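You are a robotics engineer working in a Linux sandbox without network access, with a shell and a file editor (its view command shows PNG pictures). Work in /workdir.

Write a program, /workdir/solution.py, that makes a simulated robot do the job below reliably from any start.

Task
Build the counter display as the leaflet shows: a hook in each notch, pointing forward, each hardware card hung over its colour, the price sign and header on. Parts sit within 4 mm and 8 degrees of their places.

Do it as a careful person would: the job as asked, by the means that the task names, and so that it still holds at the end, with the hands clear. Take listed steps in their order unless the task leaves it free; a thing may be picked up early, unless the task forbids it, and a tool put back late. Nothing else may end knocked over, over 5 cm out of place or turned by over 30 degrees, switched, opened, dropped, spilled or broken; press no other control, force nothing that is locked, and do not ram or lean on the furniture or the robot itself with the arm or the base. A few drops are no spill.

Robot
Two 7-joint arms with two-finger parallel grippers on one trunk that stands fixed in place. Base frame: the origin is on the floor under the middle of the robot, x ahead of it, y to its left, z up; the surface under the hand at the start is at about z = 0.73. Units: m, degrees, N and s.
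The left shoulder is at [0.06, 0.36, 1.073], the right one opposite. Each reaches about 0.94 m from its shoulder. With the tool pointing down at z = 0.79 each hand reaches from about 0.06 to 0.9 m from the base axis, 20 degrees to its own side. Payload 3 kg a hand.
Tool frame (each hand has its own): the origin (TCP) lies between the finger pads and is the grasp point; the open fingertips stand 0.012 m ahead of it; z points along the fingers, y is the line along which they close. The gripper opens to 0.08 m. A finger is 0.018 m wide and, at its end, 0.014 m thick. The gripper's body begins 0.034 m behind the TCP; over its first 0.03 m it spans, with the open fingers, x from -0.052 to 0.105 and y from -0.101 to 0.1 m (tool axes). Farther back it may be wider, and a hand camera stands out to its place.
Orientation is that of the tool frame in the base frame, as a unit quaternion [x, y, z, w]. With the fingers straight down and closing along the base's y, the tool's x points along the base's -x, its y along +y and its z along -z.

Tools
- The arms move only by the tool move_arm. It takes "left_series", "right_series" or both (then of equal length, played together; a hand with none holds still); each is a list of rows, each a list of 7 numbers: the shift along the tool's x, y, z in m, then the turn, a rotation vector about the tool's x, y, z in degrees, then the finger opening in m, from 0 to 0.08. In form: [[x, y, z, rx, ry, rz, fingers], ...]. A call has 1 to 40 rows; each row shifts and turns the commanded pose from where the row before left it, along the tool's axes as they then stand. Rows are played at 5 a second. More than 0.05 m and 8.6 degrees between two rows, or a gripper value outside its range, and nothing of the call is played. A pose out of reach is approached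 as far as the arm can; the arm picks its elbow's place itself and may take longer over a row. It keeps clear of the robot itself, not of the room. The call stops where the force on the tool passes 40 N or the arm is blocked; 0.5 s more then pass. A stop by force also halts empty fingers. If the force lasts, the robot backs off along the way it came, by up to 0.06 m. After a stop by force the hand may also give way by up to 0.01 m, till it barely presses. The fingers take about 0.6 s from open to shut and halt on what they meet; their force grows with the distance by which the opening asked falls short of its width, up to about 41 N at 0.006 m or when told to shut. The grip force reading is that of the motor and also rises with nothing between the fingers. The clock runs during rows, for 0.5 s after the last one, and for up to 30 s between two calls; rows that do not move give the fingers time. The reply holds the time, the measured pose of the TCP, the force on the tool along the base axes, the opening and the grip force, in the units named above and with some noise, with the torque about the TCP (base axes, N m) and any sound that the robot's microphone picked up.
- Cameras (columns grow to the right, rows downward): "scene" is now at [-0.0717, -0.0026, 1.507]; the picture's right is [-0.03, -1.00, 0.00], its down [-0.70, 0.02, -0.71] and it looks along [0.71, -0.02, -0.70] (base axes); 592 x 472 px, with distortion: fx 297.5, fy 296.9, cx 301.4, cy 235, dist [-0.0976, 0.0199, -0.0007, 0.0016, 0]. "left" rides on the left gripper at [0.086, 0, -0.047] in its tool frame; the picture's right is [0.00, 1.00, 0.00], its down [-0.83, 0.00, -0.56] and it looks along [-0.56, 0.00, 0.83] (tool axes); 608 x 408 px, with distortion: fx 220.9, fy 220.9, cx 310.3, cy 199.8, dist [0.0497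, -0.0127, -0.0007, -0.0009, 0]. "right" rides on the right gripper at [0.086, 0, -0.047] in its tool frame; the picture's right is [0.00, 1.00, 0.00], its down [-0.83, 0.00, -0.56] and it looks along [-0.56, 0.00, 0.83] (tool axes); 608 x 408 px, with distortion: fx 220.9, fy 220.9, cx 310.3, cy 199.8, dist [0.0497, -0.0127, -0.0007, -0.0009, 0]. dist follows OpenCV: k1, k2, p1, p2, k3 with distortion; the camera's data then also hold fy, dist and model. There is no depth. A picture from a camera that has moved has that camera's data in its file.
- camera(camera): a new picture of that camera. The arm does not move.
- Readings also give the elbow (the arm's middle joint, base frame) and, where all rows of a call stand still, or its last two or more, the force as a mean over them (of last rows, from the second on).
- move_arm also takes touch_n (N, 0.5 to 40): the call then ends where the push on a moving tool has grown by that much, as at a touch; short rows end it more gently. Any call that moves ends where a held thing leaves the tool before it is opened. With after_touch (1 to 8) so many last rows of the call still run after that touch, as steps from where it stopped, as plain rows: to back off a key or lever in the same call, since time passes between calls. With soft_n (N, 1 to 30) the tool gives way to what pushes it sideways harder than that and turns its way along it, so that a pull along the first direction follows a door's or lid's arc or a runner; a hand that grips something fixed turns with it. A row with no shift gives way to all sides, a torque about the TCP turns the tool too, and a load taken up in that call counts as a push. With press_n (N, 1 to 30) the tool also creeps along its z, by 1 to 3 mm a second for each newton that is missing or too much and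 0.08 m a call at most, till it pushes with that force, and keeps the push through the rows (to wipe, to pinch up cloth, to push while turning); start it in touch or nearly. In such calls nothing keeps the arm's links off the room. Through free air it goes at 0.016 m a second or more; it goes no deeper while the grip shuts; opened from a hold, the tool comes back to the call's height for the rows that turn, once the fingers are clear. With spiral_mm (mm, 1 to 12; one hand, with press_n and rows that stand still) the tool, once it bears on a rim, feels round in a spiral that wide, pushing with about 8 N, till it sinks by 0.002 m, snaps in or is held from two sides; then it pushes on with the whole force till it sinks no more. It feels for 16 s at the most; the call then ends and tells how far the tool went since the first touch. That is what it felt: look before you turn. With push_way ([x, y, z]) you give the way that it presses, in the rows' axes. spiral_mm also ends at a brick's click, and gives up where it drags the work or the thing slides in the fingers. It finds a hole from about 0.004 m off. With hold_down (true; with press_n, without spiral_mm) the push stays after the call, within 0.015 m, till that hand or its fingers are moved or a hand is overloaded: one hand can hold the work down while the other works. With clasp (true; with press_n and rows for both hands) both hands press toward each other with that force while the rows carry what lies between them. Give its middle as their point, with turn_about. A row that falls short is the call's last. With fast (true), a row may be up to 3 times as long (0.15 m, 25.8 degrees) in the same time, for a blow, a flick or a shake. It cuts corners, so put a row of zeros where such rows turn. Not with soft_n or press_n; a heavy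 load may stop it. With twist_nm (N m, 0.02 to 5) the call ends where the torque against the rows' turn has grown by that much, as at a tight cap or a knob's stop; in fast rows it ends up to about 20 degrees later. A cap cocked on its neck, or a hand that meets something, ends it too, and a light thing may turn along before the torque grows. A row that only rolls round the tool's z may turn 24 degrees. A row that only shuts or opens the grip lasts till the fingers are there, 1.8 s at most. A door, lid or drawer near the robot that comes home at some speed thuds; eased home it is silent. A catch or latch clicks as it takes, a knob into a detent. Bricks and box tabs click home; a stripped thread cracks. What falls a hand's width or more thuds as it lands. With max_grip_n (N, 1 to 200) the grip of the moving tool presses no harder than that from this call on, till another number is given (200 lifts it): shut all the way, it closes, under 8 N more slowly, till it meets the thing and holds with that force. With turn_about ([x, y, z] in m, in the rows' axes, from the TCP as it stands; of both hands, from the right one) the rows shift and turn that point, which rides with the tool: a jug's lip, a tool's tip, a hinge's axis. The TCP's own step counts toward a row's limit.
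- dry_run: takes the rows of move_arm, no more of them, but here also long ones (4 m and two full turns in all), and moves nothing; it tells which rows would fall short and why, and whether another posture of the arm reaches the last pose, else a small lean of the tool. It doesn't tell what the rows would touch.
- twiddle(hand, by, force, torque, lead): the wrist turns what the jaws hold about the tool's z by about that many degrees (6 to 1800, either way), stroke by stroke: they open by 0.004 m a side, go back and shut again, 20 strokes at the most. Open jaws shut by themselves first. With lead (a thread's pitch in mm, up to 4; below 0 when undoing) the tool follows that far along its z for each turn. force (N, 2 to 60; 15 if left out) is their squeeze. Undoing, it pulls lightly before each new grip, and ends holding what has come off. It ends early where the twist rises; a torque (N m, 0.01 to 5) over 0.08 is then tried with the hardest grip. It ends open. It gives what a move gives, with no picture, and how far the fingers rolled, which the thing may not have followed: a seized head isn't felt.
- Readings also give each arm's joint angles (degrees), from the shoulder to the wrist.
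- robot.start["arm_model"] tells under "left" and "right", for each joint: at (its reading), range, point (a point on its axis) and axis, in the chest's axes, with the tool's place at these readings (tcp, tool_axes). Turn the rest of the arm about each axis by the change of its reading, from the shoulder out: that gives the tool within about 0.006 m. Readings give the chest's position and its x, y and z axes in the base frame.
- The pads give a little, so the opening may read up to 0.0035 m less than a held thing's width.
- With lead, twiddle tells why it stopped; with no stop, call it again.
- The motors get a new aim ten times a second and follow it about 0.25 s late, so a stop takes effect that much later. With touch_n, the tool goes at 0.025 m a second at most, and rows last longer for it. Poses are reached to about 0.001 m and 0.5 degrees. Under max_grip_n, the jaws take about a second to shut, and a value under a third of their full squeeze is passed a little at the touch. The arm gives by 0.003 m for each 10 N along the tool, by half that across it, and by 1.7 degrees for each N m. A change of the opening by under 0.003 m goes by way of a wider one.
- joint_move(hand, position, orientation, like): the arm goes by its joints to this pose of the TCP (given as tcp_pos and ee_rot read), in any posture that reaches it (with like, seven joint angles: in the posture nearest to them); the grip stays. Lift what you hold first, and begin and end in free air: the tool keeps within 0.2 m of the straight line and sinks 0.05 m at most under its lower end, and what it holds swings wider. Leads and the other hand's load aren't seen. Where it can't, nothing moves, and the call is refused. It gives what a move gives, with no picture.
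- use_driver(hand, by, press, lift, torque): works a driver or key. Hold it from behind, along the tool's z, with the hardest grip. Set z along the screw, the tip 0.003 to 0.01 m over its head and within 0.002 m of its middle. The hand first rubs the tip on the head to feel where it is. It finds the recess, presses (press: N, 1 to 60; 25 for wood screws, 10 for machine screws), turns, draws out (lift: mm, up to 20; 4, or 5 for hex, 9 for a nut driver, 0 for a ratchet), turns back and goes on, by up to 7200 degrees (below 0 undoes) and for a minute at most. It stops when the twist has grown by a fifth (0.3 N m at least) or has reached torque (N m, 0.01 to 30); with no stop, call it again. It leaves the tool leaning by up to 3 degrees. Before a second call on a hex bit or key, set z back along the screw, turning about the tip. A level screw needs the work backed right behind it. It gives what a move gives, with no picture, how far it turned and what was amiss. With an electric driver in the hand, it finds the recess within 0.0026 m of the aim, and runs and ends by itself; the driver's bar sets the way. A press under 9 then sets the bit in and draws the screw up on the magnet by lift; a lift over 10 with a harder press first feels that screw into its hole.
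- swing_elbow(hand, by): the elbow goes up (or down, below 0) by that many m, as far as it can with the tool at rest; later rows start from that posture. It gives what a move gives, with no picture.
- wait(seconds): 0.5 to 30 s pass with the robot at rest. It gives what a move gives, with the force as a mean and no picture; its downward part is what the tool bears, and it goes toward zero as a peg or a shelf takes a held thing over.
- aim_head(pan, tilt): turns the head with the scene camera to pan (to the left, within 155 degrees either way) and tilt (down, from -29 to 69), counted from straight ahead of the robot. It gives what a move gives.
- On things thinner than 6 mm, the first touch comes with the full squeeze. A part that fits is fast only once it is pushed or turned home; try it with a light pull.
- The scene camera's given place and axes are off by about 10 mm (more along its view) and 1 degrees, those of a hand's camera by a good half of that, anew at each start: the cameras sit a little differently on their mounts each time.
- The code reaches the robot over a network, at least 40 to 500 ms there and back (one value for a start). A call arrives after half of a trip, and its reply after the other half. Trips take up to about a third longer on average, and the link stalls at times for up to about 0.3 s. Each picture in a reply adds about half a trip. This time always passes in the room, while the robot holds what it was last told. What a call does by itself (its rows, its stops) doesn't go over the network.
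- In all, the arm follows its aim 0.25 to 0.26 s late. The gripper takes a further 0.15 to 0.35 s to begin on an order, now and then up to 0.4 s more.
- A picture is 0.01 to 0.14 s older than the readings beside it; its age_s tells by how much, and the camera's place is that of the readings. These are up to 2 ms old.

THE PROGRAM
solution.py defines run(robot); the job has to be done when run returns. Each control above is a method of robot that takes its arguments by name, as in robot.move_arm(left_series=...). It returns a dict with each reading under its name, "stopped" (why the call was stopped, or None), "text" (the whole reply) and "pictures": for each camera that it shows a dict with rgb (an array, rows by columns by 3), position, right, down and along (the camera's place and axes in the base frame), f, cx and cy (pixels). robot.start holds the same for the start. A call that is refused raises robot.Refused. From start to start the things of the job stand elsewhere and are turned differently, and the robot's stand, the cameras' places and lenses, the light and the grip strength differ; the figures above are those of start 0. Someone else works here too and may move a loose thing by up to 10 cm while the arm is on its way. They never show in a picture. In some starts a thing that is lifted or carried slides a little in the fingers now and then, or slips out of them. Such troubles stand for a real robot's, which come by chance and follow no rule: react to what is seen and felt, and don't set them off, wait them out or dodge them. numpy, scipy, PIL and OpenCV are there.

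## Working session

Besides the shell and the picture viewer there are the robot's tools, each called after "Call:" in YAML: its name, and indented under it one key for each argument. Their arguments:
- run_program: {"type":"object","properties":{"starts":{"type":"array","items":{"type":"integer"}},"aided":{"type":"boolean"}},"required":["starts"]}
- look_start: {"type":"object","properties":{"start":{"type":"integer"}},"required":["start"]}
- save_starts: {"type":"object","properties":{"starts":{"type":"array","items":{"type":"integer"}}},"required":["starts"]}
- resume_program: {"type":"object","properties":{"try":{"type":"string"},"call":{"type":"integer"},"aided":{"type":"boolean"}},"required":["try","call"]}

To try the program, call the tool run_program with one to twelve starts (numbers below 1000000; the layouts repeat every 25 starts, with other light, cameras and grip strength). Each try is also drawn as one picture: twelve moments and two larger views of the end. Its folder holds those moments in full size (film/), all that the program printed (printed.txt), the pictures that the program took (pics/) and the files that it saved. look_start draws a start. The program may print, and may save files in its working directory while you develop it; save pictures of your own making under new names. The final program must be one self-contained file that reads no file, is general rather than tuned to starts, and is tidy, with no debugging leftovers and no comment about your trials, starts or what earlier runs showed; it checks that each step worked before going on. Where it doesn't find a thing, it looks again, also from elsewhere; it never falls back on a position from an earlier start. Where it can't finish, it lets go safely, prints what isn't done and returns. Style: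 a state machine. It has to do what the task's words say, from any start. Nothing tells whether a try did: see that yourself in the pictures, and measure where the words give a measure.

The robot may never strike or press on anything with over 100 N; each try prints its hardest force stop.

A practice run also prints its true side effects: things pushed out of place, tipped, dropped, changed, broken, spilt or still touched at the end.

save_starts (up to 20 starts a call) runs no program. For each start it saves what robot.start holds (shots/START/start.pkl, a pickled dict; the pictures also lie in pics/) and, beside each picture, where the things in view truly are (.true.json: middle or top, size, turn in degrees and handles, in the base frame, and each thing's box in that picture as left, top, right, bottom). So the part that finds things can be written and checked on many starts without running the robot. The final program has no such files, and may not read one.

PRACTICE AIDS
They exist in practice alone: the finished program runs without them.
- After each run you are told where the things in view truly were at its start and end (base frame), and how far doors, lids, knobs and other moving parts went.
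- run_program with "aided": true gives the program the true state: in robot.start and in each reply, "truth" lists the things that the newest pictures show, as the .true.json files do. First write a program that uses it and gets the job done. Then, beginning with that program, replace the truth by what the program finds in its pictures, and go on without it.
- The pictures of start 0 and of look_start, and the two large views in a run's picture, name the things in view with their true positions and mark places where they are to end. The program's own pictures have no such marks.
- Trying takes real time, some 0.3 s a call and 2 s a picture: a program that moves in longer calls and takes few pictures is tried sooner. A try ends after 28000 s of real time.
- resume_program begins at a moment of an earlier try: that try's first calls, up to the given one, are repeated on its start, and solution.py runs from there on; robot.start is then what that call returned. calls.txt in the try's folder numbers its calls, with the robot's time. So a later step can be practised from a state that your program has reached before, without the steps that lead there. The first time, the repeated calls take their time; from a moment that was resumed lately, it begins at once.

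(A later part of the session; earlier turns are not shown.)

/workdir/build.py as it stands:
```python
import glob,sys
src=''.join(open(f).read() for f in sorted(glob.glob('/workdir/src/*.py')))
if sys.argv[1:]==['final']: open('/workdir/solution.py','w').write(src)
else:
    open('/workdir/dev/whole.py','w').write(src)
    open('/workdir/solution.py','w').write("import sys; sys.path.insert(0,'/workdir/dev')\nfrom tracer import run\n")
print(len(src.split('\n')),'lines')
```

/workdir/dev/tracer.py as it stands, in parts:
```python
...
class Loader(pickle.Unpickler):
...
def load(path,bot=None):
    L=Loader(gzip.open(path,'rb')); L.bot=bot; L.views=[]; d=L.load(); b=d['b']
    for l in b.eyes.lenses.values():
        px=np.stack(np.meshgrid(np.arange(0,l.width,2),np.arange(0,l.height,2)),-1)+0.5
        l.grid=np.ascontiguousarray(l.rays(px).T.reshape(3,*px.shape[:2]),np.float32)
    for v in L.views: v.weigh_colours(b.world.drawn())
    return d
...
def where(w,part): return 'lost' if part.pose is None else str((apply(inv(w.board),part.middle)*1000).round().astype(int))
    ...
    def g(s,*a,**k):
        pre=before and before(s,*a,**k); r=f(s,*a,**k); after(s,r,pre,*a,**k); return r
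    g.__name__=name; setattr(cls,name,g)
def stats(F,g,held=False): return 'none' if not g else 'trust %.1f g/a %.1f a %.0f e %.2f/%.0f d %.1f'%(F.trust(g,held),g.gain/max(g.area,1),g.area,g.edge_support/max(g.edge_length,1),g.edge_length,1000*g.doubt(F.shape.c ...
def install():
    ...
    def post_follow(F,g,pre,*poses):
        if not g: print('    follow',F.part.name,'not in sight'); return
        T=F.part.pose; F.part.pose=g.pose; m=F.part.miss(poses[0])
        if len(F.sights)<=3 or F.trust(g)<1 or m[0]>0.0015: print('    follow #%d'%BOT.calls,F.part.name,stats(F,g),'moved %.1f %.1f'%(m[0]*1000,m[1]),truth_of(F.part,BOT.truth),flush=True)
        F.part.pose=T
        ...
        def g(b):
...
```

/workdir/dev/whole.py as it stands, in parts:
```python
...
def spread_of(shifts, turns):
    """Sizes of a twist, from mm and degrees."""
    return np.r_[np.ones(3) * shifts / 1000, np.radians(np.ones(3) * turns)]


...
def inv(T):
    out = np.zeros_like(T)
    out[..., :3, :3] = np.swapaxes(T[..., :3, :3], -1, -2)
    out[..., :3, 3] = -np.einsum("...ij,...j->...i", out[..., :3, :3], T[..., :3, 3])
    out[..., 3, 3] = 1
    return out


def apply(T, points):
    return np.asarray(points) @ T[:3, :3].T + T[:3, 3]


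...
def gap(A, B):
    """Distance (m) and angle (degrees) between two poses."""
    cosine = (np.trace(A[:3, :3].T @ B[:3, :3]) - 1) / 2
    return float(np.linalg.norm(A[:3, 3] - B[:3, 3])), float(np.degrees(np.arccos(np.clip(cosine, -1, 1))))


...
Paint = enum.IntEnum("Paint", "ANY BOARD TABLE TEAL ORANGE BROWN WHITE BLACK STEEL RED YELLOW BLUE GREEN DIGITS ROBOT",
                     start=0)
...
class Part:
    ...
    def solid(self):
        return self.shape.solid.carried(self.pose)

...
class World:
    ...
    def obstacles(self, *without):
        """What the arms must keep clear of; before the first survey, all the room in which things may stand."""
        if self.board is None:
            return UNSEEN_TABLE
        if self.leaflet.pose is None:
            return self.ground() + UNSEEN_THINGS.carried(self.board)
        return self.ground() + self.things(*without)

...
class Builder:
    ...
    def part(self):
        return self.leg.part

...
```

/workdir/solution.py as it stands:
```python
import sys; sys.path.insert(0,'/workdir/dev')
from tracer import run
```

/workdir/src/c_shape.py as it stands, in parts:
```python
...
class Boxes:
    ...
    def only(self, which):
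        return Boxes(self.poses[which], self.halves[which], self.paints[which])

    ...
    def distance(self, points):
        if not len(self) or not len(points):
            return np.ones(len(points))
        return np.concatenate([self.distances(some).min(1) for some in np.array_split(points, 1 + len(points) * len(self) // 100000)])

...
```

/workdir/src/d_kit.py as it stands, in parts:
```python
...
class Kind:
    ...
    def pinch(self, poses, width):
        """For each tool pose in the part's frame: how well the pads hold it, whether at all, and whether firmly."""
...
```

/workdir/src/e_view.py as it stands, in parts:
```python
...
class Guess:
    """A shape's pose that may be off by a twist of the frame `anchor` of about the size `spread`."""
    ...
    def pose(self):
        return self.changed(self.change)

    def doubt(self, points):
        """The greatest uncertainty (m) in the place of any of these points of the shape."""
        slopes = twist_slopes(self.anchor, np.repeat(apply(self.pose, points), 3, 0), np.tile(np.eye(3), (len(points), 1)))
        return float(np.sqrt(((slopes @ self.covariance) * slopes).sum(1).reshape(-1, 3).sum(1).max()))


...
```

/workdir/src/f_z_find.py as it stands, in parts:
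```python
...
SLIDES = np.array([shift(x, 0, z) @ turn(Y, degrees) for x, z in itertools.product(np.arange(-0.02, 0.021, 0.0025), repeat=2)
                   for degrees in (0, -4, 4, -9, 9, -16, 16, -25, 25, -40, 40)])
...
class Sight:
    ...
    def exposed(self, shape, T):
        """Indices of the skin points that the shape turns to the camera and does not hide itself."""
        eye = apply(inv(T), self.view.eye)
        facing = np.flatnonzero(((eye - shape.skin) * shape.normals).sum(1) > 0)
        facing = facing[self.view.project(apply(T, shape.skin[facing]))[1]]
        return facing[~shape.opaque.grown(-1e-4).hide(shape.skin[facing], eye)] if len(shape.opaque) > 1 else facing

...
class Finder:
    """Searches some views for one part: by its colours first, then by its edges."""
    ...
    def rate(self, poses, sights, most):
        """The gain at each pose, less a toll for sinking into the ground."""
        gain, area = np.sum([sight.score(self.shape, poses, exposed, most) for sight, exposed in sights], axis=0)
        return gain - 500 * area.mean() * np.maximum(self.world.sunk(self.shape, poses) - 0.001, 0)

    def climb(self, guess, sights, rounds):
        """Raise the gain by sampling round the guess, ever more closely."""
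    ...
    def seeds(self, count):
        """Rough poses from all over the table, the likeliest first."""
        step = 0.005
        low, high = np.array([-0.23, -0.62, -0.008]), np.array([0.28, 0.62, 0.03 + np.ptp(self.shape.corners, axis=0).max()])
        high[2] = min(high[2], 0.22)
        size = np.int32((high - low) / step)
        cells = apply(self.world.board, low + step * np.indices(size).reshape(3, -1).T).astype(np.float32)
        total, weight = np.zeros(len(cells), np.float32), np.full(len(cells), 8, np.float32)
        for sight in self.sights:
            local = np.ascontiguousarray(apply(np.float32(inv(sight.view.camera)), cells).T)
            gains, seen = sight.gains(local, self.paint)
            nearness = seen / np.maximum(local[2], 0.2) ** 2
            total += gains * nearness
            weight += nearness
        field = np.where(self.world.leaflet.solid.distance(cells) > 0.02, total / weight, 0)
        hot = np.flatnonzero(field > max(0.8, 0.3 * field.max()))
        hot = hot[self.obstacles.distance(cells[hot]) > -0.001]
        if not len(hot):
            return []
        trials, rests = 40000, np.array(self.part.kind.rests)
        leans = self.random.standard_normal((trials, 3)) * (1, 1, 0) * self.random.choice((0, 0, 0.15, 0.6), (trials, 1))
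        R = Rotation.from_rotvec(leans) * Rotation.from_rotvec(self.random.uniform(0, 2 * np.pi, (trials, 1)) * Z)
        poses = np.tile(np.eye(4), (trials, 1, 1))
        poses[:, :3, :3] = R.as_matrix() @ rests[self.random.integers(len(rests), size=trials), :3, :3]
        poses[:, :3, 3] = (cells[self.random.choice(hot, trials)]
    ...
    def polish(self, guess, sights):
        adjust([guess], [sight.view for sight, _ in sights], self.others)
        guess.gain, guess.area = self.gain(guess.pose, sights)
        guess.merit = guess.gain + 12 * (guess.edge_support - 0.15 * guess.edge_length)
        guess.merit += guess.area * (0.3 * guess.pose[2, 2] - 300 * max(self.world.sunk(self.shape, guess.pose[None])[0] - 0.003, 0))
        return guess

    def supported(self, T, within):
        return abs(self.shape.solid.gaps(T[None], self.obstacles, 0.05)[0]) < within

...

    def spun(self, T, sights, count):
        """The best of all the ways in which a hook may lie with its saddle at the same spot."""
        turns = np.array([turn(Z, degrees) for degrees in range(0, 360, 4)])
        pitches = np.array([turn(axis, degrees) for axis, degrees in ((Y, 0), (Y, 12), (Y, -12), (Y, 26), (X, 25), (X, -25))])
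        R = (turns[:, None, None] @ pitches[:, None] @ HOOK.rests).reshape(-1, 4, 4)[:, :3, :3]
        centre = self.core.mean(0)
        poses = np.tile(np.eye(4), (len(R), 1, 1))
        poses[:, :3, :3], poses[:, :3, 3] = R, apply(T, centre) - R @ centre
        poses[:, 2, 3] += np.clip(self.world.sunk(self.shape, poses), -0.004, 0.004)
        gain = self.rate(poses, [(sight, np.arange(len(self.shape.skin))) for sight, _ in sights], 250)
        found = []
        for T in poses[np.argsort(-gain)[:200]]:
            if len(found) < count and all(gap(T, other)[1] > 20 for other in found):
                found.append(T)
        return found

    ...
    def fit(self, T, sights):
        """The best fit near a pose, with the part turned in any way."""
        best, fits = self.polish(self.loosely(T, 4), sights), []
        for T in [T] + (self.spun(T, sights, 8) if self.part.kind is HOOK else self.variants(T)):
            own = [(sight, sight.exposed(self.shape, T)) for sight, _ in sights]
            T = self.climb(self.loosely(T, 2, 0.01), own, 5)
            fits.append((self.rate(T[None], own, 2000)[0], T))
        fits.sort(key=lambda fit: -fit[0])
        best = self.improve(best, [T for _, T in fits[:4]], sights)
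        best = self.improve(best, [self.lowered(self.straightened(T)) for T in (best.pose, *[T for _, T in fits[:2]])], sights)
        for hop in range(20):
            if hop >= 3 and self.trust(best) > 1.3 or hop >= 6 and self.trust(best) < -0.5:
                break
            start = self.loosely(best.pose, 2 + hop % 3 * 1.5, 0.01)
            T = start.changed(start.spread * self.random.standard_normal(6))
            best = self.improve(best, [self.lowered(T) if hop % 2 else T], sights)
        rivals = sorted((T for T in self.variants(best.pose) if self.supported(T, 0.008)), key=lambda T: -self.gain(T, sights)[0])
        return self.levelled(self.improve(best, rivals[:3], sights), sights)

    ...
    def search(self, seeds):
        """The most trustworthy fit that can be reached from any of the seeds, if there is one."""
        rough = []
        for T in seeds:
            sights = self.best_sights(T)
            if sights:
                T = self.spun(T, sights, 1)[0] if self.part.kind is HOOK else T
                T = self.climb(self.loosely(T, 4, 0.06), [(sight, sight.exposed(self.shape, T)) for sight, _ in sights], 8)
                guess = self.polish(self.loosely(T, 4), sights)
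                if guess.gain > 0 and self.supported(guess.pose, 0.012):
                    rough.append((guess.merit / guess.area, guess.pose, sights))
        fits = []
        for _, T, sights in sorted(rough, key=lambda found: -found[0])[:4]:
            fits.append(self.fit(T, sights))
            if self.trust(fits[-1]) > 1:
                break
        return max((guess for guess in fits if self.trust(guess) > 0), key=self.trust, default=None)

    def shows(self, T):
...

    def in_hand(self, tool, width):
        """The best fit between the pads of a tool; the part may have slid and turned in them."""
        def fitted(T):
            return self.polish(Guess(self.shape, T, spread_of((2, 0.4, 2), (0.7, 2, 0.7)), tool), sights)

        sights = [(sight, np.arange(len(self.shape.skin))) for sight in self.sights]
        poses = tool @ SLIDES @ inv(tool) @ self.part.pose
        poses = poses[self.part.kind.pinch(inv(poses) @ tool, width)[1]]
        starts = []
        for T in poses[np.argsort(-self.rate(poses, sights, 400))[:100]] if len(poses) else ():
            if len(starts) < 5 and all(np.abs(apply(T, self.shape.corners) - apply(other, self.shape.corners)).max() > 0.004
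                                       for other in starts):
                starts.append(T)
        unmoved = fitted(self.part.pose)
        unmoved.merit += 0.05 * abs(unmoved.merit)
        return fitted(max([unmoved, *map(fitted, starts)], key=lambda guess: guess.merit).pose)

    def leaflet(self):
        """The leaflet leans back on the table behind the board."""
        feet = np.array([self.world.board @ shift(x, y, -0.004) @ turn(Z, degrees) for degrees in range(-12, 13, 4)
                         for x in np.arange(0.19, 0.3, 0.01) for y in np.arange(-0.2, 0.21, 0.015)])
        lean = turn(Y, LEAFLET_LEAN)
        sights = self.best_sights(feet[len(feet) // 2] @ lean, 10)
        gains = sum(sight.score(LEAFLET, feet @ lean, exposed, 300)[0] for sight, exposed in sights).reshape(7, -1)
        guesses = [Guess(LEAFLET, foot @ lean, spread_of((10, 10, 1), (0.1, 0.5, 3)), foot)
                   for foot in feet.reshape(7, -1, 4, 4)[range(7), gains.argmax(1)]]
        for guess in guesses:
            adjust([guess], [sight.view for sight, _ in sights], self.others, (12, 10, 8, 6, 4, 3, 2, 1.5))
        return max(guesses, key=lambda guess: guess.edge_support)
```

```bash
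cd /workdir && python - <<'E'
p='src/f_z_find.py'; s=open(p).read()
a=s.index("    def supported(self, T, within):"); b=s.index("    def spun(")
s=s[:a]+'''    def supported(self, T, play):
        """Whether the part would touch something at this pose without being inside it; a rod may pass through it."""
        gaps = [self.shape.solid.gaps(T[None], boxes, 0.05)[0]
                for boxes in (self.obstacles, self.obstacles.only(self.obstacles.paints != Paint.STEEL))]
        return gaps[0] < play and gaps[1] > -play

    def trust(self, guess):
        """Above 0 for a fit that may be believed, above 1 for one beyond doubt."""
        if not guess or not guess.area:
            return -1.0
        share = (guess.edge_support - 10) / max(guess.edge_length, 1)
        return min(guess.gain / guess.area - 0.5, (share - (0.27 if self.part.colour else 0.36)) / 0.16)

'''+s[b:]
s=s.replace('''            if hop >= 3 and self.trust(best) > 1.3 or hop >= 6 and self.trust(best) < -0.5:
''','''            trust = self.trust(best) if self.supported(best.pose, 0.006) else -1
            if hop >= 3 and trust > 1.3 or hop >= 6 and trust < -0.5:
''')
s=s.replace('''            fits.append(self.fit(T, sights))
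            if self.trust(fits[-1]) > 1:
                break
        return max((guess for guess in fits if self.trust(guess) > 0), key=self.trust, default=None)
''','''            guess = self.fit(T, sights)
            if self.trust(guess) > 0 and self.supported(guess.pose, 0.006):
                fits.append(guess)
                if self.trust(guess) > 1:
                    break
        return max(fits, key=self.trust, default=None)
''')
s=s.replace('''        field = np.where(self.world.leaflet.solid.distance(cells) > 0.02, total / weight, 0)
        hot = np.flatnonzero(field > max(0.8, 0.3 * field.max()))
''','''        field = total / weight
        warm = np.flatnonzero(field > 0)
        field[warm[self.world.leaflet.solid.distance(cells[warm]) < 0.02]] = 0
        hot = np.flatnonzero(field > max(0.8, 0.3 * field.max()))
''')
s=s.replace("cells = apply(self.world.board, low + step * np.indices(size).reshape(3, -1).T).astype(np.float32)","cells = apply(np.float32(self.world.board @ pose(low)), step * np.indices(size, np.float32).reshape(3, -1).T)")
a=s.index("    def in_hand("); b=s.index("    def leaflet(")
s=s[:a]+'''    def in_hand(self, tool, width):
        """The best fit between the pads of a tool; the part is taken to have slid in them only if that fits far better."""
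        def pinched(T, mm):
            return Guess(self.shape, T, spread_of((mm, 0.4, mm), (0.6, 1.5 * mm, 0.6)), tool)

        sights = [(sight, np.arange(len(self.shape.skin))) for sight in self.sights]
        best = unmoved = self.polish(pinched(self.part.pose, 1), sights)
        poses = tool @ SLIDES @ inv(tool) @ self.part.pose
        poses = poses[np.argsort(-self.rate(poses, sights, 300))[:200]]
        starts = []
        for T in [self.part.pose, *poses[self.part.kind.pinch(inv(poses) @ tool, width)[1]]]:
            if len(starts) < 5 and all(np.abs(apply(T, self.shape.corners) - apply(other, self.shape.corners)).max() > 0.004
                                       for other in starts):
                starts.append(T)
        for T in starts:
            T = self.climb(pinched(T, 2), [(sight, sight.exposed(self.shape, T)) for sight in self.sights], 5)
            guess = self.polish(pinched(self.polish(pinched(T, 2), sights).pose, 2), sights)
            best = max(best, guess, key=lambda guess: guess.merit)
        return best if self.trust(best) > max(self.trust(unmoved), -0.3) + 0.3 else unmoved

'''+s[b:]
open(p,'w').write(s)
p='dev/tracer.py'; s=open(p).read()
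s=s.replace("F.trust(g,held)","F.trust(g)")
open(p,'w').write(s)
E
python build.py; cat > dev/ev.py <<'E'
"""evaluate saved cases: ev.py hand|follow run..."""
from cv import *
def terr(p,T,truth):
    c=[t for t in truth if all(w in t['name'] for w in p.name.split())]
    m=apply(T,p.shape.middle); t=min(c,key=lambda t:np.linalg.norm(np.array(t['centre'])-m)); return (m-t['centre'])*1000
if __name__=='__main__':
  for run in sys.argv[2:]:
    for f in sorted(glob.glob('/workdir/runs/%s/case*_%s_*.pk'%(run,sys.argv[1]))):
        d=load(f); p=d['part']; F=Finder(d['b'].world,p,d['views']); t=time.time()
        if 'tool' in d:
            e0=terr(p,p.pose,d['truth']); g=F.in_hand(d['tool'],d['width'])
            print(f.split('/')[-1][4:-3].ljust(24),len(d['views']),stats(F,g),'before',e0,'after',terr(p,g.pose,d['truth']),'turn %.1f'%gap(g.pose,p.pose)[1],'%.1fs'%(time.time()-t),flush=True)
E
cd dev; export OMP_NUM_THREADS=1; (python ev.py hand 011_start10 > /tmp/a10.txt &  python ev.py hand 011_start19 > /tmp/a19.txt; wait); cat /tmp/a10.txt /tmp/a19.txt
```

```text
2411 lines
0069_hand_yellow_card    1 trust 1.4 g/a 1.9 a 6259 e 0.63/394 d 0.8 before [ 0.6 -0.5  1. ] after [ 1.1 -1.   1.4] turn 0.9 0.1s
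0072_hand_yellow_card    1 trust 1.7 g/a 2.2 a 6159 e 0.71/393 d 0.8 before [ 1.3 -0.3  1.5] after [ 0.4 -0.6  1.9] turn 0.6 0.1s
0092_hand_post           1 trust -0.7 g/a -0.2 a 1084 e 0.54/186 d 2.1 before [ 0.1 -1.3  0.9] after [-1.1 -1.3  0.9] turn 0.7 0.1s
0094_hand_post           1 trust -0.1 g/a 0.4 a 1171 e 0.65/189 d 2.1 before [ 0.7 -0.7  0.3] after [-1.5 -0.8  0.1] turn 1.7 0.1s
0096_hand_post           1 trust 0.7 g/a 2.3 a 767 e 0.55/147 d 2.4 before [  0.6  -1.5 -18.1] after [  0.7  -1.8 -18.3] turn 0.2 0.1s
0101_hand_post           1 trust 0.8 g/a 3.3 a 769 e 0.55/147 d 2.4 before [  0.1  -1.8 -18.4] after [  0.2  -2.  -18.6] turn 0.2 0.1s
0111_hand_post           1 trust 0.6 g/a 2.3 a 774 e 0.53/134 d 2.4 before [  0.9  -2.4 -18.1] after [  0.3  -2.4 -18.1] turn 0.3 0.1s
0121_hand_post           1 trust -0.8 g/a 2.1 a 673 e 0.30/153 d 2.6 before [ -1.   -1.3 -18.1] after [  1.1  -1.5 -17.7] turn 1.6 0.1s
0131_hand_post           1 trust 0.2 g/a 3.5 a 766 e 0.46/147 d 2.5 before [ -0.2  -1.4 -18.4] after [  0.1  -1.6 -18.5] turn 0.2 0.1s
0141_hand_post           1 trust -0.1 g/a 3.1 a 660 e 0.41/162 d 2.4 before [ -0.3  -2.1 -18.2] after [  1.8  -2.4 -18.2] turn 1.6 0.1s
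0144_hand_post           1 trust 0.8 g/a 1.5 a 980 e 0.55/161 d 2.3 before [ 0.9 -1.7 -5.5] after [-0.7 -1.7 -5.2] turn 1.3 0.1s
0149_hand_post           1 trust 0.3 g/a 1.6 a 917 e 0.47/146 d 2.4 before [ 0.9 -1.9 -6. ] after [ 1.5 -2.  -5.6] turn 0.4 0.1s
0152_hand_post           1 trust -0.2 g/a 2.8 a 783 e 0.39/146 d 2.3 before [  0.3  -2.  -14.4] after [  0.4  -2.1 -14.4] turn 0.3 0.1s
0155_hand_post           1 trust 0.2 g/a 3.1 a 789 e 0.45/146 d 2.4 before [  0.2  -1.5 -15.4] after [  0.4  -1.6 -15.1] turn 0.3 0.1s
0173_hand_post           1 trust 0.4 g/a 1.1 a 3323 e 0.46/219 d 1.6 before [-0.4 -0.3  1. ] after [-5.9  1.6 -5.5] turn 3.0 0.1s
0176_hand_post           1 trust 0.7 g/a 1.2 a 4028 e 0.71/216 d 1.1 before [ 0.1 -0.9  2. ] after [-0.2 -0.8  2.2] turn 0.7 0.1s
0181_hand_post           1 trust 1.0 g/a 1.5 a 4047 e 0.74/220 d 1.0 before [-0.7 -0.5  1.7] after [-0.4 -0.3  1.5] turn 0.7 0.1s
0203_hand_post           1 trust 0.9 g/a 1.4 a 3831 e 0.71/220 d 1.1 before [-0.6 -0.9  0.8] after [-0.1 -0.5  1.5] turn 0.9 0.1s
0205_hand_post           1 trust 0.8 g/a 1.3 a 3781 e 0.71/220 d 1.1 before [-0.1 -0.4  1. ] after [-0.4 -0.1  1. ] turn 0.6 0.1s
0210_hand_post           1 trust 1.0 g/a 1.5 a 3807 e 0.71/218 d 1.1 before [-0.9  0.3  2. ] after [-0.8  0.5  2.1] turn 0.5 0.1s
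0220_hand_post           1 trust 1.1 g/a 1.6 a 3991 e 0.72/218 d 1.0 before [-0.8 -0.2  1.5] after [-0.2  0.1  1.6] turn 0.7 0.1s
0244_hand_post           1 trust 1.3 g/a 1.8 a 3344 e 0.65/155 d 2.9 before [ 0.3 -0.   1.8] after [0.8 0.2 2.5] turn 0.8 0.1s
0246_hand_post           1 trust 1.4 g/a 1.9 a 3301 e 0.66/142 d 3.0 before [-0.4  0.2  1.2] after [-0.2  0.6  1.6] turn 0.8 0.1s
0251_hand_post           1 trust 1.4 g/a 1.9 a 3096 e 0.68/142 d 2.9 before [ 1.3 -0.2  0.6] after [1.7 0.4 1.2] turn 0.9 0.1s
0261_hand_post           1 trust 1.5 g/a 2.2 a 3163 e 0.67/142 d 2.9 before [ 1.1 -0.3  0.8] after [1.6 0.3 1.3] turn 1.2 0.1s
0283_hand_price_sign     1 trust 1.7 g/a 2.2 a 2029 e 0.82/170 d 0.9 before [ 0.2 -1.6  0.8] after [ 0.4 -0.4  1.3] turn 1.1 0.1s
0286_hand_price_sign     1 trust 2.0 g/a 2.5 a 2086 e 0.87/165 d 0.9 before [ 0.2 -0.4  2.1] after [ 0.1 -1.   1.9] turn 0.5 0.1s
0289_hand_price_sign     1 trust 2.2 g/a 2.7 a 2097 e 0.87/165 d 0.9 before [ 0.4 -0.4  1.6] after [ 0.2 -0.3  2. ] turn 0.3 0.1s
0299_hand_price_sign     1 trust 2.2 g/a 2.7 a 2077 e 0.88/163 d 0.9 before [ 0.2 -0.4  1.2] after [ 0.1 -0.2  1.9] turn 0.5 0.1s
0320_hand_crossbar       1 trust 0.9 g/a 2.8 a 6781 e 0.53/650 d 0.9 before [-0.2 -0.8  0.1] after [ 0.3 -1.4  0.3] turn 0.2 0.2s
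0324_hand_crossbar       1 trust 1.0 g/a 1.9 a 6786 e 0.54/650 d 0.9 before [ 0.7 -1.3  0.6] after [ 0.8 -1.   1.1] turn 0.3 0.2s
0329_hand_crossbar       1 trust 1.3 g/a 2.3 a 6741 e 0.59/650 d 0.9 before [0.2 0.  0.9] after [ 0.2 -0.1  1.1] turn 0.1 0.2s
0351_hand_hook           1 trust 1.2 g/a 1.9 a 2850 e 0.58/354 d 0.9 before [-1.6 -0.1  3.3] after [-1.4 -0.6  2.7] turn 3.4 0.1s
0355_hand_hook           1 trust 0.7 g/a 1.3 a 3097 e 0.50/353 d 0.9 before [ 0.1 -1.   2.1] after [ 0.1 -2.1  1.8] turn 2.6 0.1s
0360_hand_hook           1 trust 0.5 g/a 1.3 a 3030 e 0.47/352 d 0.9 before [-0.3 -1.7  2.3] after [-0.3 -2.4  2.1] turn 3.5 0.1s
0379_hand_hook           1 trust 2.3 g/a 4.1 a 3919 e 0.76/262 d 1.0 before [-0.4 -0.1  0.3] after [-0.7  0.2  1.2] turn 0.5 0.1s
0381_hand_hook           1 trust 2.4 g/a 4.6 a 3928 e 0.79/264 d 1.0 before [0.3 0.7 2.1] after [0.2 0.2 1.6] turn 1.4 0.1s
0400_hand_hook           1 trust 1.5 g/a 3.1 a 2906 e 0.65/255 d 0.9 before [-0.9 -0.5  1.8] after [-0.6 -1.3  1.9] turn 1.3 0.1s
0408_hand_hook           1 trust 1.0 g/a 2.5 a 2954 e 0.56/242 d 1.1 before [1.  0.3 2.2] after [ 0.8 -0.5  2.1] turn 2.1 0.1s
0416_hand_hook           1 trust 1.6 g/a 2.2 a 3010 e 0.66/255 d 0.9 before [ 0.3 -1.6  5.3] after [ 0.8 -1.7  3.9] turn 0.7 0.1s
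0418_hand_hook           1 trust 1.9 g/a 2.7 a 2932 e 0.70/255 d 0.9 before [ 0.1 -1.9  1.7] after [ 0.  -1.9  1.6] turn 0.4 0.1s
0435_hand_hook           1 trust 1.3 g/a 2.4 a 2992 e 0.61/265 d 1.0 before [-1.5 -0.6  0.9] after [-0.  -1.5  1.4] turn 1.6 0.1s
0443_hand_hook           1 trust 1.1 g/a 2.6 a 3035 e 0.58/254 d 1.1 before [ 1.1 -1.2  2.3] after [ 0.9 -1.4  1.8] turn 1.4 0.1s
0448_hand_hook           1 trust 1.0 g/a 2.8 a 2968 e 0.57/245 d 1.0 before [ 0.  -1.7  1.1] after [ 0.1 -1.9  1.7] turn 0.7 0.1s
0466_hand_hook           1 trust 1.9 g/a 3.0 a 2485 e 0.71/272 d 0.9 before [-0.5 -0.6  0.5] after [-0.2 -0.7  0.6] turn 0.4 0.1s
0469_hand_hook           1 trust 1.6 g/a 3.7 a 2664 e 0.66/295 d 1.0 before [0.3 0.1 1.5] after [-0.5 -1.2  1.5] turn 1.3 0.1s
0471_hand_hook           1 trust 1.6 g/a 3.5 a 2824 e 0.66/284 d 1.0 before [ 0.7 -2.5  5.2] after [ 0.6 -1.9  4.7] turn 0.4 0.1s
0476_hand_hook           1 trust 1.8 g/a 3.7 a 2722 e 0.68/279 d 1.0 before [ 0.5 -1.2  3.9] after [ 0.4 -1.1  3.5] turn 0.5 0.1s
0496_hand_hook           1 trust 1.8 g/a 2.9 a 2801 e 0.67/338 d 0.8 before [ 0.4 -0.6  0.3] after [ 0.1 -1.   1. ] turn 0.9 0.1s
0499_hand_hook           1 trust 1.8 g/a 2.5 a 2814 e 0.68/338 d 0.8 before [-0.3 -0.5  1.1] after [-0.5 -0.8  1. ] turn 0.4 0.1s
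0516_hand_hook           1 trust 1.7 g/a 3.0 a 2918 e 0.66/321 d 0.9 before [ 0.2 -0.4  1.2] after [-0.1 -1.1  1.5] turn 1.0 0.1s
0520_hand_hook           1 trust 1.9 g/a 3.1 a 2923 e 0.69/321 d 0.9 before [ 0.3 -1.1  1.6] after [ 0.2 -0.9  1.8] turn 0.4 0.1s
0525_hand_hook           1 trust 2.0 g/a 3.3 a 2917 e 0.72/329 d 0.9 before [-0.4 -1.5  1.8] after [-0.5 -1.6  2.4] turn 0.6 0.1s
0549_hand_red_card       1 trust 2.3 g/a 2.8 a 15864 e 0.77/430 d 0.7 before [-0.7  0.6  1.9] after [-0.4  0.2  2.1] turn 0.1 0.1s
0553_hand_red_card       1 trust 2.1 g/a 3.0 a 16904 e 0.63/430 d 0.7 before [-2.1  1.5  0.1] after [-2.8  1.   1.9] turn 1.8 0.1s
0556_hand_red_card       1 trust 2.6 g/a 3.1 a 15931 e 0.77/430 d 0.7 before [-4.5  0.6  6.2] after [-1.  -0.5  1.6] turn 1.4 0.1s
0699_hand_red_card       1 trust 2.7 g/a 3.2 a 17694 e 0.79/523 d 0.7 before [-1.7  0.2  1.1] after [-1.2 -0.3  1.3] turn 0.3 0.1s
0703_hand_red_card       1 trust 1.3 g/a 1.8 a 17668 e 0.72/520 d 0.7 before [-1.3  1.2  1.4] after [-0.3  0.1  2.2] turn 0.8 0.1s
0708_hand_red_card       1 trust 1.4 g/a 1.9 a 17548 e 0.68/541 d 0.7 before [-0.2 -0.6  1. ] after [ 0.4 -0.8  1.5] turn 0.2 0.1s
0900_hand_yellow_card    1 trust 2.2 g/a 2.7 a 17086 e 0.83/436 d 0.7 before [-0.3 -1.6  2.8] after [-0.4 -1.6  2.5] turn 1.3 0.1s
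0904_hand_yellow_card    1 trust 1.7 g/a 2.9 a 19570 e 0.56/434 d 0.8 before [-2.  -0.1 -1.1] after [-3.2  0.3  5.9] turn 1.4 0.1s
0906_hand_yellow_card    1 trust 2.1 g/a 2.8 a 20074 e 0.62/441 d 0.7 before [-4.4 -0.2  6.2] after [-3.3  0.1  4.7] turn 1.2 0.1s
0911_hand_yellow_card    1 trust 2.1 g/a 2.8 a 19700 e 0.62/441 d 0.7 before [-4.6 -0.3  6.3] after [-3.4 -0.1  4.6] turn 1.4 0.1s
0098_hand_crossbar       1 trust 1.9 g/a 3.2 a 18185 e 0.67/846 d 0.7 before [ 0.1 -1.   1.3] after [ 0.  -1.4  1.2] turn 0.3 0.2s
0102_hand_crossbar       1 trust 1.5 g/a 4.2 a 18327 e 0.61/865 d 0.7 before [-0.5  1.3  0.8] after [-0.2  2.3  0.3] turn 0.1 0.2s
0139_hand_post           1 trust 2.7 g/a 3.5 a 13785 e 0.81/481 d 1.0 before [ 0.3 -0.7  0.2] after [-0.1 -0.8  1. ] turn 1.1 0.1s
0142_hand_post           1 trust 1.9 g/a 2.4 a 13658 e 0.84/479 d 1.0 before [0.7 0.2 5.8] after [ 0.9 -0.2  6. ] turn 0.5 0.1s
0144_hand_post           1 trust 2.0 g/a 2.5 a 13682 e 0.90/492 d 0.9 before [ 1.5 -1.   0.7] after [ 1.4 -1.   0.9] turn 0.3 0.1s
0149_hand_post           1 trust 2.2 g/a 2.8 a 12640 e 0.74/503 d 1.2 before [ 1.2 -1.   1.1] after [  1.   -1.  -13.1] turn 0.6 0.1s
0170_hand_post           1 trust 1.2 g/a 1.7 a 10311 e 0.82/129 d 1.2 before [0.1 0.3 1.1] after [-0.3  0.   1.2] turn 0.6 0.1s
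0173_hand_post           1 trust 1.5 g/a 2.0 a 10313 e 0.78/131 d 1.2 before [ 0.2 -0.1  1.4] after [-0.2 -0.2  1.6] turn 0.6 0.1s
0178_hand_post           1 trust 1.6 g/a 2.1 a 10319 e 0.77/129 d 1.2 before [0.3 0.4 0.6] after [-0.2  0.2  0.8] turn 0.6 0.1s
0202_hand_price_sign     1 trust 1.9 g/a 2.4 a 1850 e 0.88/252 d 1.0 before [-0.4  0.8  0.1] after [ 0.2 -0.   0.4] turn 0.4 0.1s
0205_hand_price_sign     1 trust 2.5 g/a 3.0 a 1864 e 0.94/246 d 0.9 before [ 0.9 -0.6  1.4] after [0.9 0.1 1.6] turn 0.8 0.1s
0210_hand_price_sign     1 trust 2.3 g/a 2.8 a 1867 e 0.94/248 d 0.9 before [-0.1  0.3  0.6] after [0.1 0.3 1. ] turn 0.4 0.1s
0240_hand_crossbar       1 trust 1.3 g/a 3.4 a 14342 e 0.59/671 d 1.3 before [ 0.4 -1.3  0.7] after [ 0.6 -1.3  0.5] turn 0.2 0.2s
0244_hand_crossbar       1 trust 2.3 g/a 4.2 a 14359 e 0.74/650 d 1.2 before [-0.1 -0.8  0.6] after [-0.2 -0.8  0.7] turn 0.2 0.2s
0249_hand_crossbar       1 trust 2.3 g/a 4.2 a 14345 e 0.75/642 d 1.2 before [-0.1 -1.2  0.6] after [-0.1 -0.6  0.4] turn 0.6 0.2s
0270_hand_hook           1 trust 1.5 g/a 2.5 a 3349 e 0.63/324 d 0.9 before [0.3 0.3 2.3] after [0.6 0.4 1.5] turn 3.2 0.1s
0273_hand_hook           1 trust 1.8 g/a 2.8 a 3347 e 0.68/317 d 0.9 before [1.1 0.7 1.4] after [1.1 0.5 1.7] turn 0.9 0.1s
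0278_hand_hook           1 trust 1.5 g/a 2.9 a 3367 e 0.63/319 d 0.9 before [0.8 0.1 2.1] after [0.8 0.6 2.2] turn 0.3 0.1s
0305_hand_hook           1 trust 1.6 g/a 3.8 a 3764 e 0.67/173 d 1.0 before [-0.1  0.6  0.3] after [0.1 0.4 0.5] turn 0.5 0.1s
0307_hand_hook           1 trust 2.3 g/a 3.4 a 3770 e 0.78/172 d 0.9 before [-0.3 -0.  -0.4] after [-0.2  0.4  0.1] turn 0.8 0.1s
0325_hand_hook           1 trust 1.4 g/a 2.7 a 3534 e 0.62/348 d 0.8 before [-1.4 -1.   1. ] after [-1.  -1.2  1.3] turn 1.1 0.1s
0329_hand_hook           1 trust 1.0 g/a 1.5 a 3569 e 0.65/348 d 0.8 before [-0.3  1.6  2.2] after [0.2 1.4 2.4] turn 1.1 0.1s
0334_hand_hook           1 trust 0.9 g/a 1.4 a 3475 e 0.70/346 d 0.8 before [ 0.  -0.8  0. ] after [ 0.3 -0.2  0.8] turn 0.4 0.1s
0354_hand_hook           1 trust 1.8 g/a 3.3 a 4954 e 0.68/264 d 1.1 before [ 0.1 -0.7  0.9] after [-0.3 -0.8  1.3] turn 0.3 0.1s
0356_hand_hook           1 trust 2.0 g/a 4.3 a 4930 e 0.73/264 d 1.0 before [0.5 0.6 0.1] after [0.6 1.  1.3] turn 2.1 0.1s
0375_hand_hook           1 trust 1.2 g/a 1.8 a 2945 e 0.58/358 d 0.9 before [ 0.5 -0.   0.8] after [ 0.7 -0.3  1.3] turn 0.7 0.1s
0379_hand_hook           1 trust 0.9 g/a 1.4 a 3216 e 0.59/365 d 0.8 before [0.2 0.4 1.2] after [ 0.5 -1.4  1.8] turn 1.5 0.1s
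0381_hand_hook           1 trust 0.7 g/a 1.2 a 3658 e 0.54/395 d 0.8 before [ 0.6 -7.2  3.3] after [ 0.7 -6.   3.4] turn 0.2 0.1s
0386_hand_hook           1 trust 0.9 g/a 1.4 a 3610 e 0.54/395 d 0.8 before [ 0.5 -7.2  4.2] after [ 0.7 -5.9  3.9] turn 0.7 0.1s
0409_hand_hook           1 trust 1.6 g/a 2.6 a 3473 e 0.65/334 d 0.9 before [ 0.  -0.5  2.1] after [0.3 0.4 2.5] turn 2.4 0.1s
0413_hand_hook           1 trust 1.5 g/a 2.9 a 3360 e 0.62/339 d 0.9 before [ 1.  -0.5  1.4] after [ 0.9 -0.6  1. ] turn 1.5 0.1s
0431_hand_hook           1 trust 0.7 g/a 2.8 a 2969 e 0.50/347 d 0.9 before [-0.7 -0.5  1.2] after [-0.7 -0.8  1.4] turn 1.3 0.1s
0435_hand_hook           1 trust 0.8 g/a 1.3 a 3207 e 0.62/363 d 0.8 before [ 0.4 -1.   1.5] after [ 0.6 -1.6  1.3] turn 0.6 0.1s
0437_hand_hook           1 trust 0.8 g/a 1.3 a 3329 e 0.57/385 d 0.9 before [  1.2 -11.2   2.9] after [ 0.9 -3.9  1.6] turn 2.7 0.1s
0442_hand_hook           1 trust 1.0 g/a 1.5 a 3524 e 0.62/376 d 0.9 before [  0.8 -10.4   3. ] after [ 0.8 -3.3  0.9] turn 11.7 0.1s
0447_hand_hook           1 trust 1.4 g/a 2.1 a 3213 e 0.62/387 d 0.9 before [ 1.2 -7.2  5.9] after [ 1.3 -2.   2.7] turn 13.9 0.1s
0449_hand_hook           1 trust 1.6 g/a 2.2 a 2900 e 0.64/370 d 0.9 before [ 0.5 -2.5  1.3] after [0.7 2.2 0.6] turn 44.0 0.1s
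0466_hand_hook           1 trust 1.3 g/a 1.8 a 2975 e 0.59/362 d 0.8 before [ 0.5 -1.7  2.4] after [ 0.7 -2.1  2.6] turn 2.1 0.1s
0469_hand_hook           1 trust 0.8 g/a 1.3 a 2887 e 0.54/371 d 0.9 before [ 0.9 -2.1  2.8] after [ 1.1 -2.   2.3] turn 2.3 0.1s
0473_hand_hook           1 trust 0.7 g/a 1.8 a 3238 e 0.49/379 d 0.9 before [ 1.  -9.4  4.2] after [ 1. -2.  2.] turn 3.7 0.1s
0505_hand_hook           1 trust 1.3 g/a 1.9 a 2955 e 0.60/357 d 0.9 before [ 0.2 -2.1  2.6] after [ 0.5 -2.   1.9] turn 1.3 0.1s
0509_hand_hook           1 trust 0.6 g/a 1.1 a 2760 e 0.53/346 d 0.9 before [ 0.6 -0.4  2.9] after [ 0.9 -0.5  2.1] turn 1.3 0.1s
0514_hand_hook           1 trust 1.0 g/a 1.5 a 2760 e 0.58/348 d 0.8 before [0.9 0.  1.5] after [ 1.1 -0.4  1. ] turn 2.0 0.1s
0537_hand_hook           1 trust 2.5 g/a 4.3 a 3158 e 0.80/226 d 1.0 before [0.7 0.1 5.2] after [-0.8 -0.2  1.9] turn 4.8 0.1s
0541_hand_hook           1 trust 2.3 g/a 4.2 a 3199 e 0.77/258 d 0.9 before [ 0.1 -0.9  2.1] after [0.5 0.1 2. ] turn 0.6 0.1s
0560_hand_hook           1 trust 2.0 g/a 3.7 a 3047 e 0.73/263 d 0.9 before [ 0.1 -0.1 -0.2] after [ 0.5 -0.5  0.2] turn 1.3 0.1s
0566_hand_hook           1 trust 1.1 g/a 2.8 a 3110 e 0.57/246 d 1.0 before [0.8 0.7 2.7] after [1.  0.1 2.2] turn 0.9 0.1s
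0568_hand_hook           1 trust 0.8 g/a 3.0 a 2965 e 0.52/245 d 1.0 before [ 0.8 -1.8 -1.4] after [ 1.  -1.6 -0.8] turn 0.8 0.1s
0573_hand_hook           1 trust 0.8 g/a 3.1 a 3025 e 0.53/243 d 1.0 before [ 1.2 -0.7  1.1] after [ 1.1 -0.7  1.1] turn 0.7 0.1s
0595_hand_red_card       1 trust 2.3 g/a 2.8 a 33179 e 0.75/469 d 0.7 before [ 0.6 -0.3  0.8] after [ 0.9 -0.4  1.2] turn 0.4 0.1s
0599_hand_red_card       1 trust 3.0 g/a 3.7 a 33762 e 0.77/471 d 0.7 before [-1.3 -0.2  0.9] after [ 0.1 -0.3  1.1] turn 1.6 0.1s
0601_hand_red_card       1 trust 2.7 g/a 3.6 a 34517 e 0.73/472 d 0.7 before [-0.8 -0.5  3.2] after [-0.4 -0.5  1.6] turn 1.2 0.1s
0606_hand_red_card       1 trust 2.5 g/a 3.7 a 33464 e 0.69/470 d 0.7 before [ 1.6 -0.5  1.9] after [ 0.7 -0.4  1.5] turn 0.4 0.1s
```

```bash
cd /workdir && wc -l src/*.py && cat build.py
```

```text
   112 src/a_geom.py
   109 src/b_kin.py
   180 src/c_shape.py
   192 src/d_kit.py
   251 src/e_view.py
   146 src/f_world.py
   348 src/f_z_find.py
   230 src/g_arm.py
   364 src/h_plan.py
   214 src/i_eyes.py
   264 src/j_build.py
  2410 total
import glob,sys
src=''.join(open(f).read() for f in sorted(glob.glob('/workdir/src/*.py')))
if sys.argv[1:]==['final']: open('/workdir/solution.py','w').write(src)
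else:
    open('/workdir/dev/whole.py','w').write(src)
    open('/workdir/solution.py','w').write("import sys; sys.path.insert(0,'/workdir/dev')\nfrom tracer import run\n")
print(len(src.split('\n')),'lines')
```

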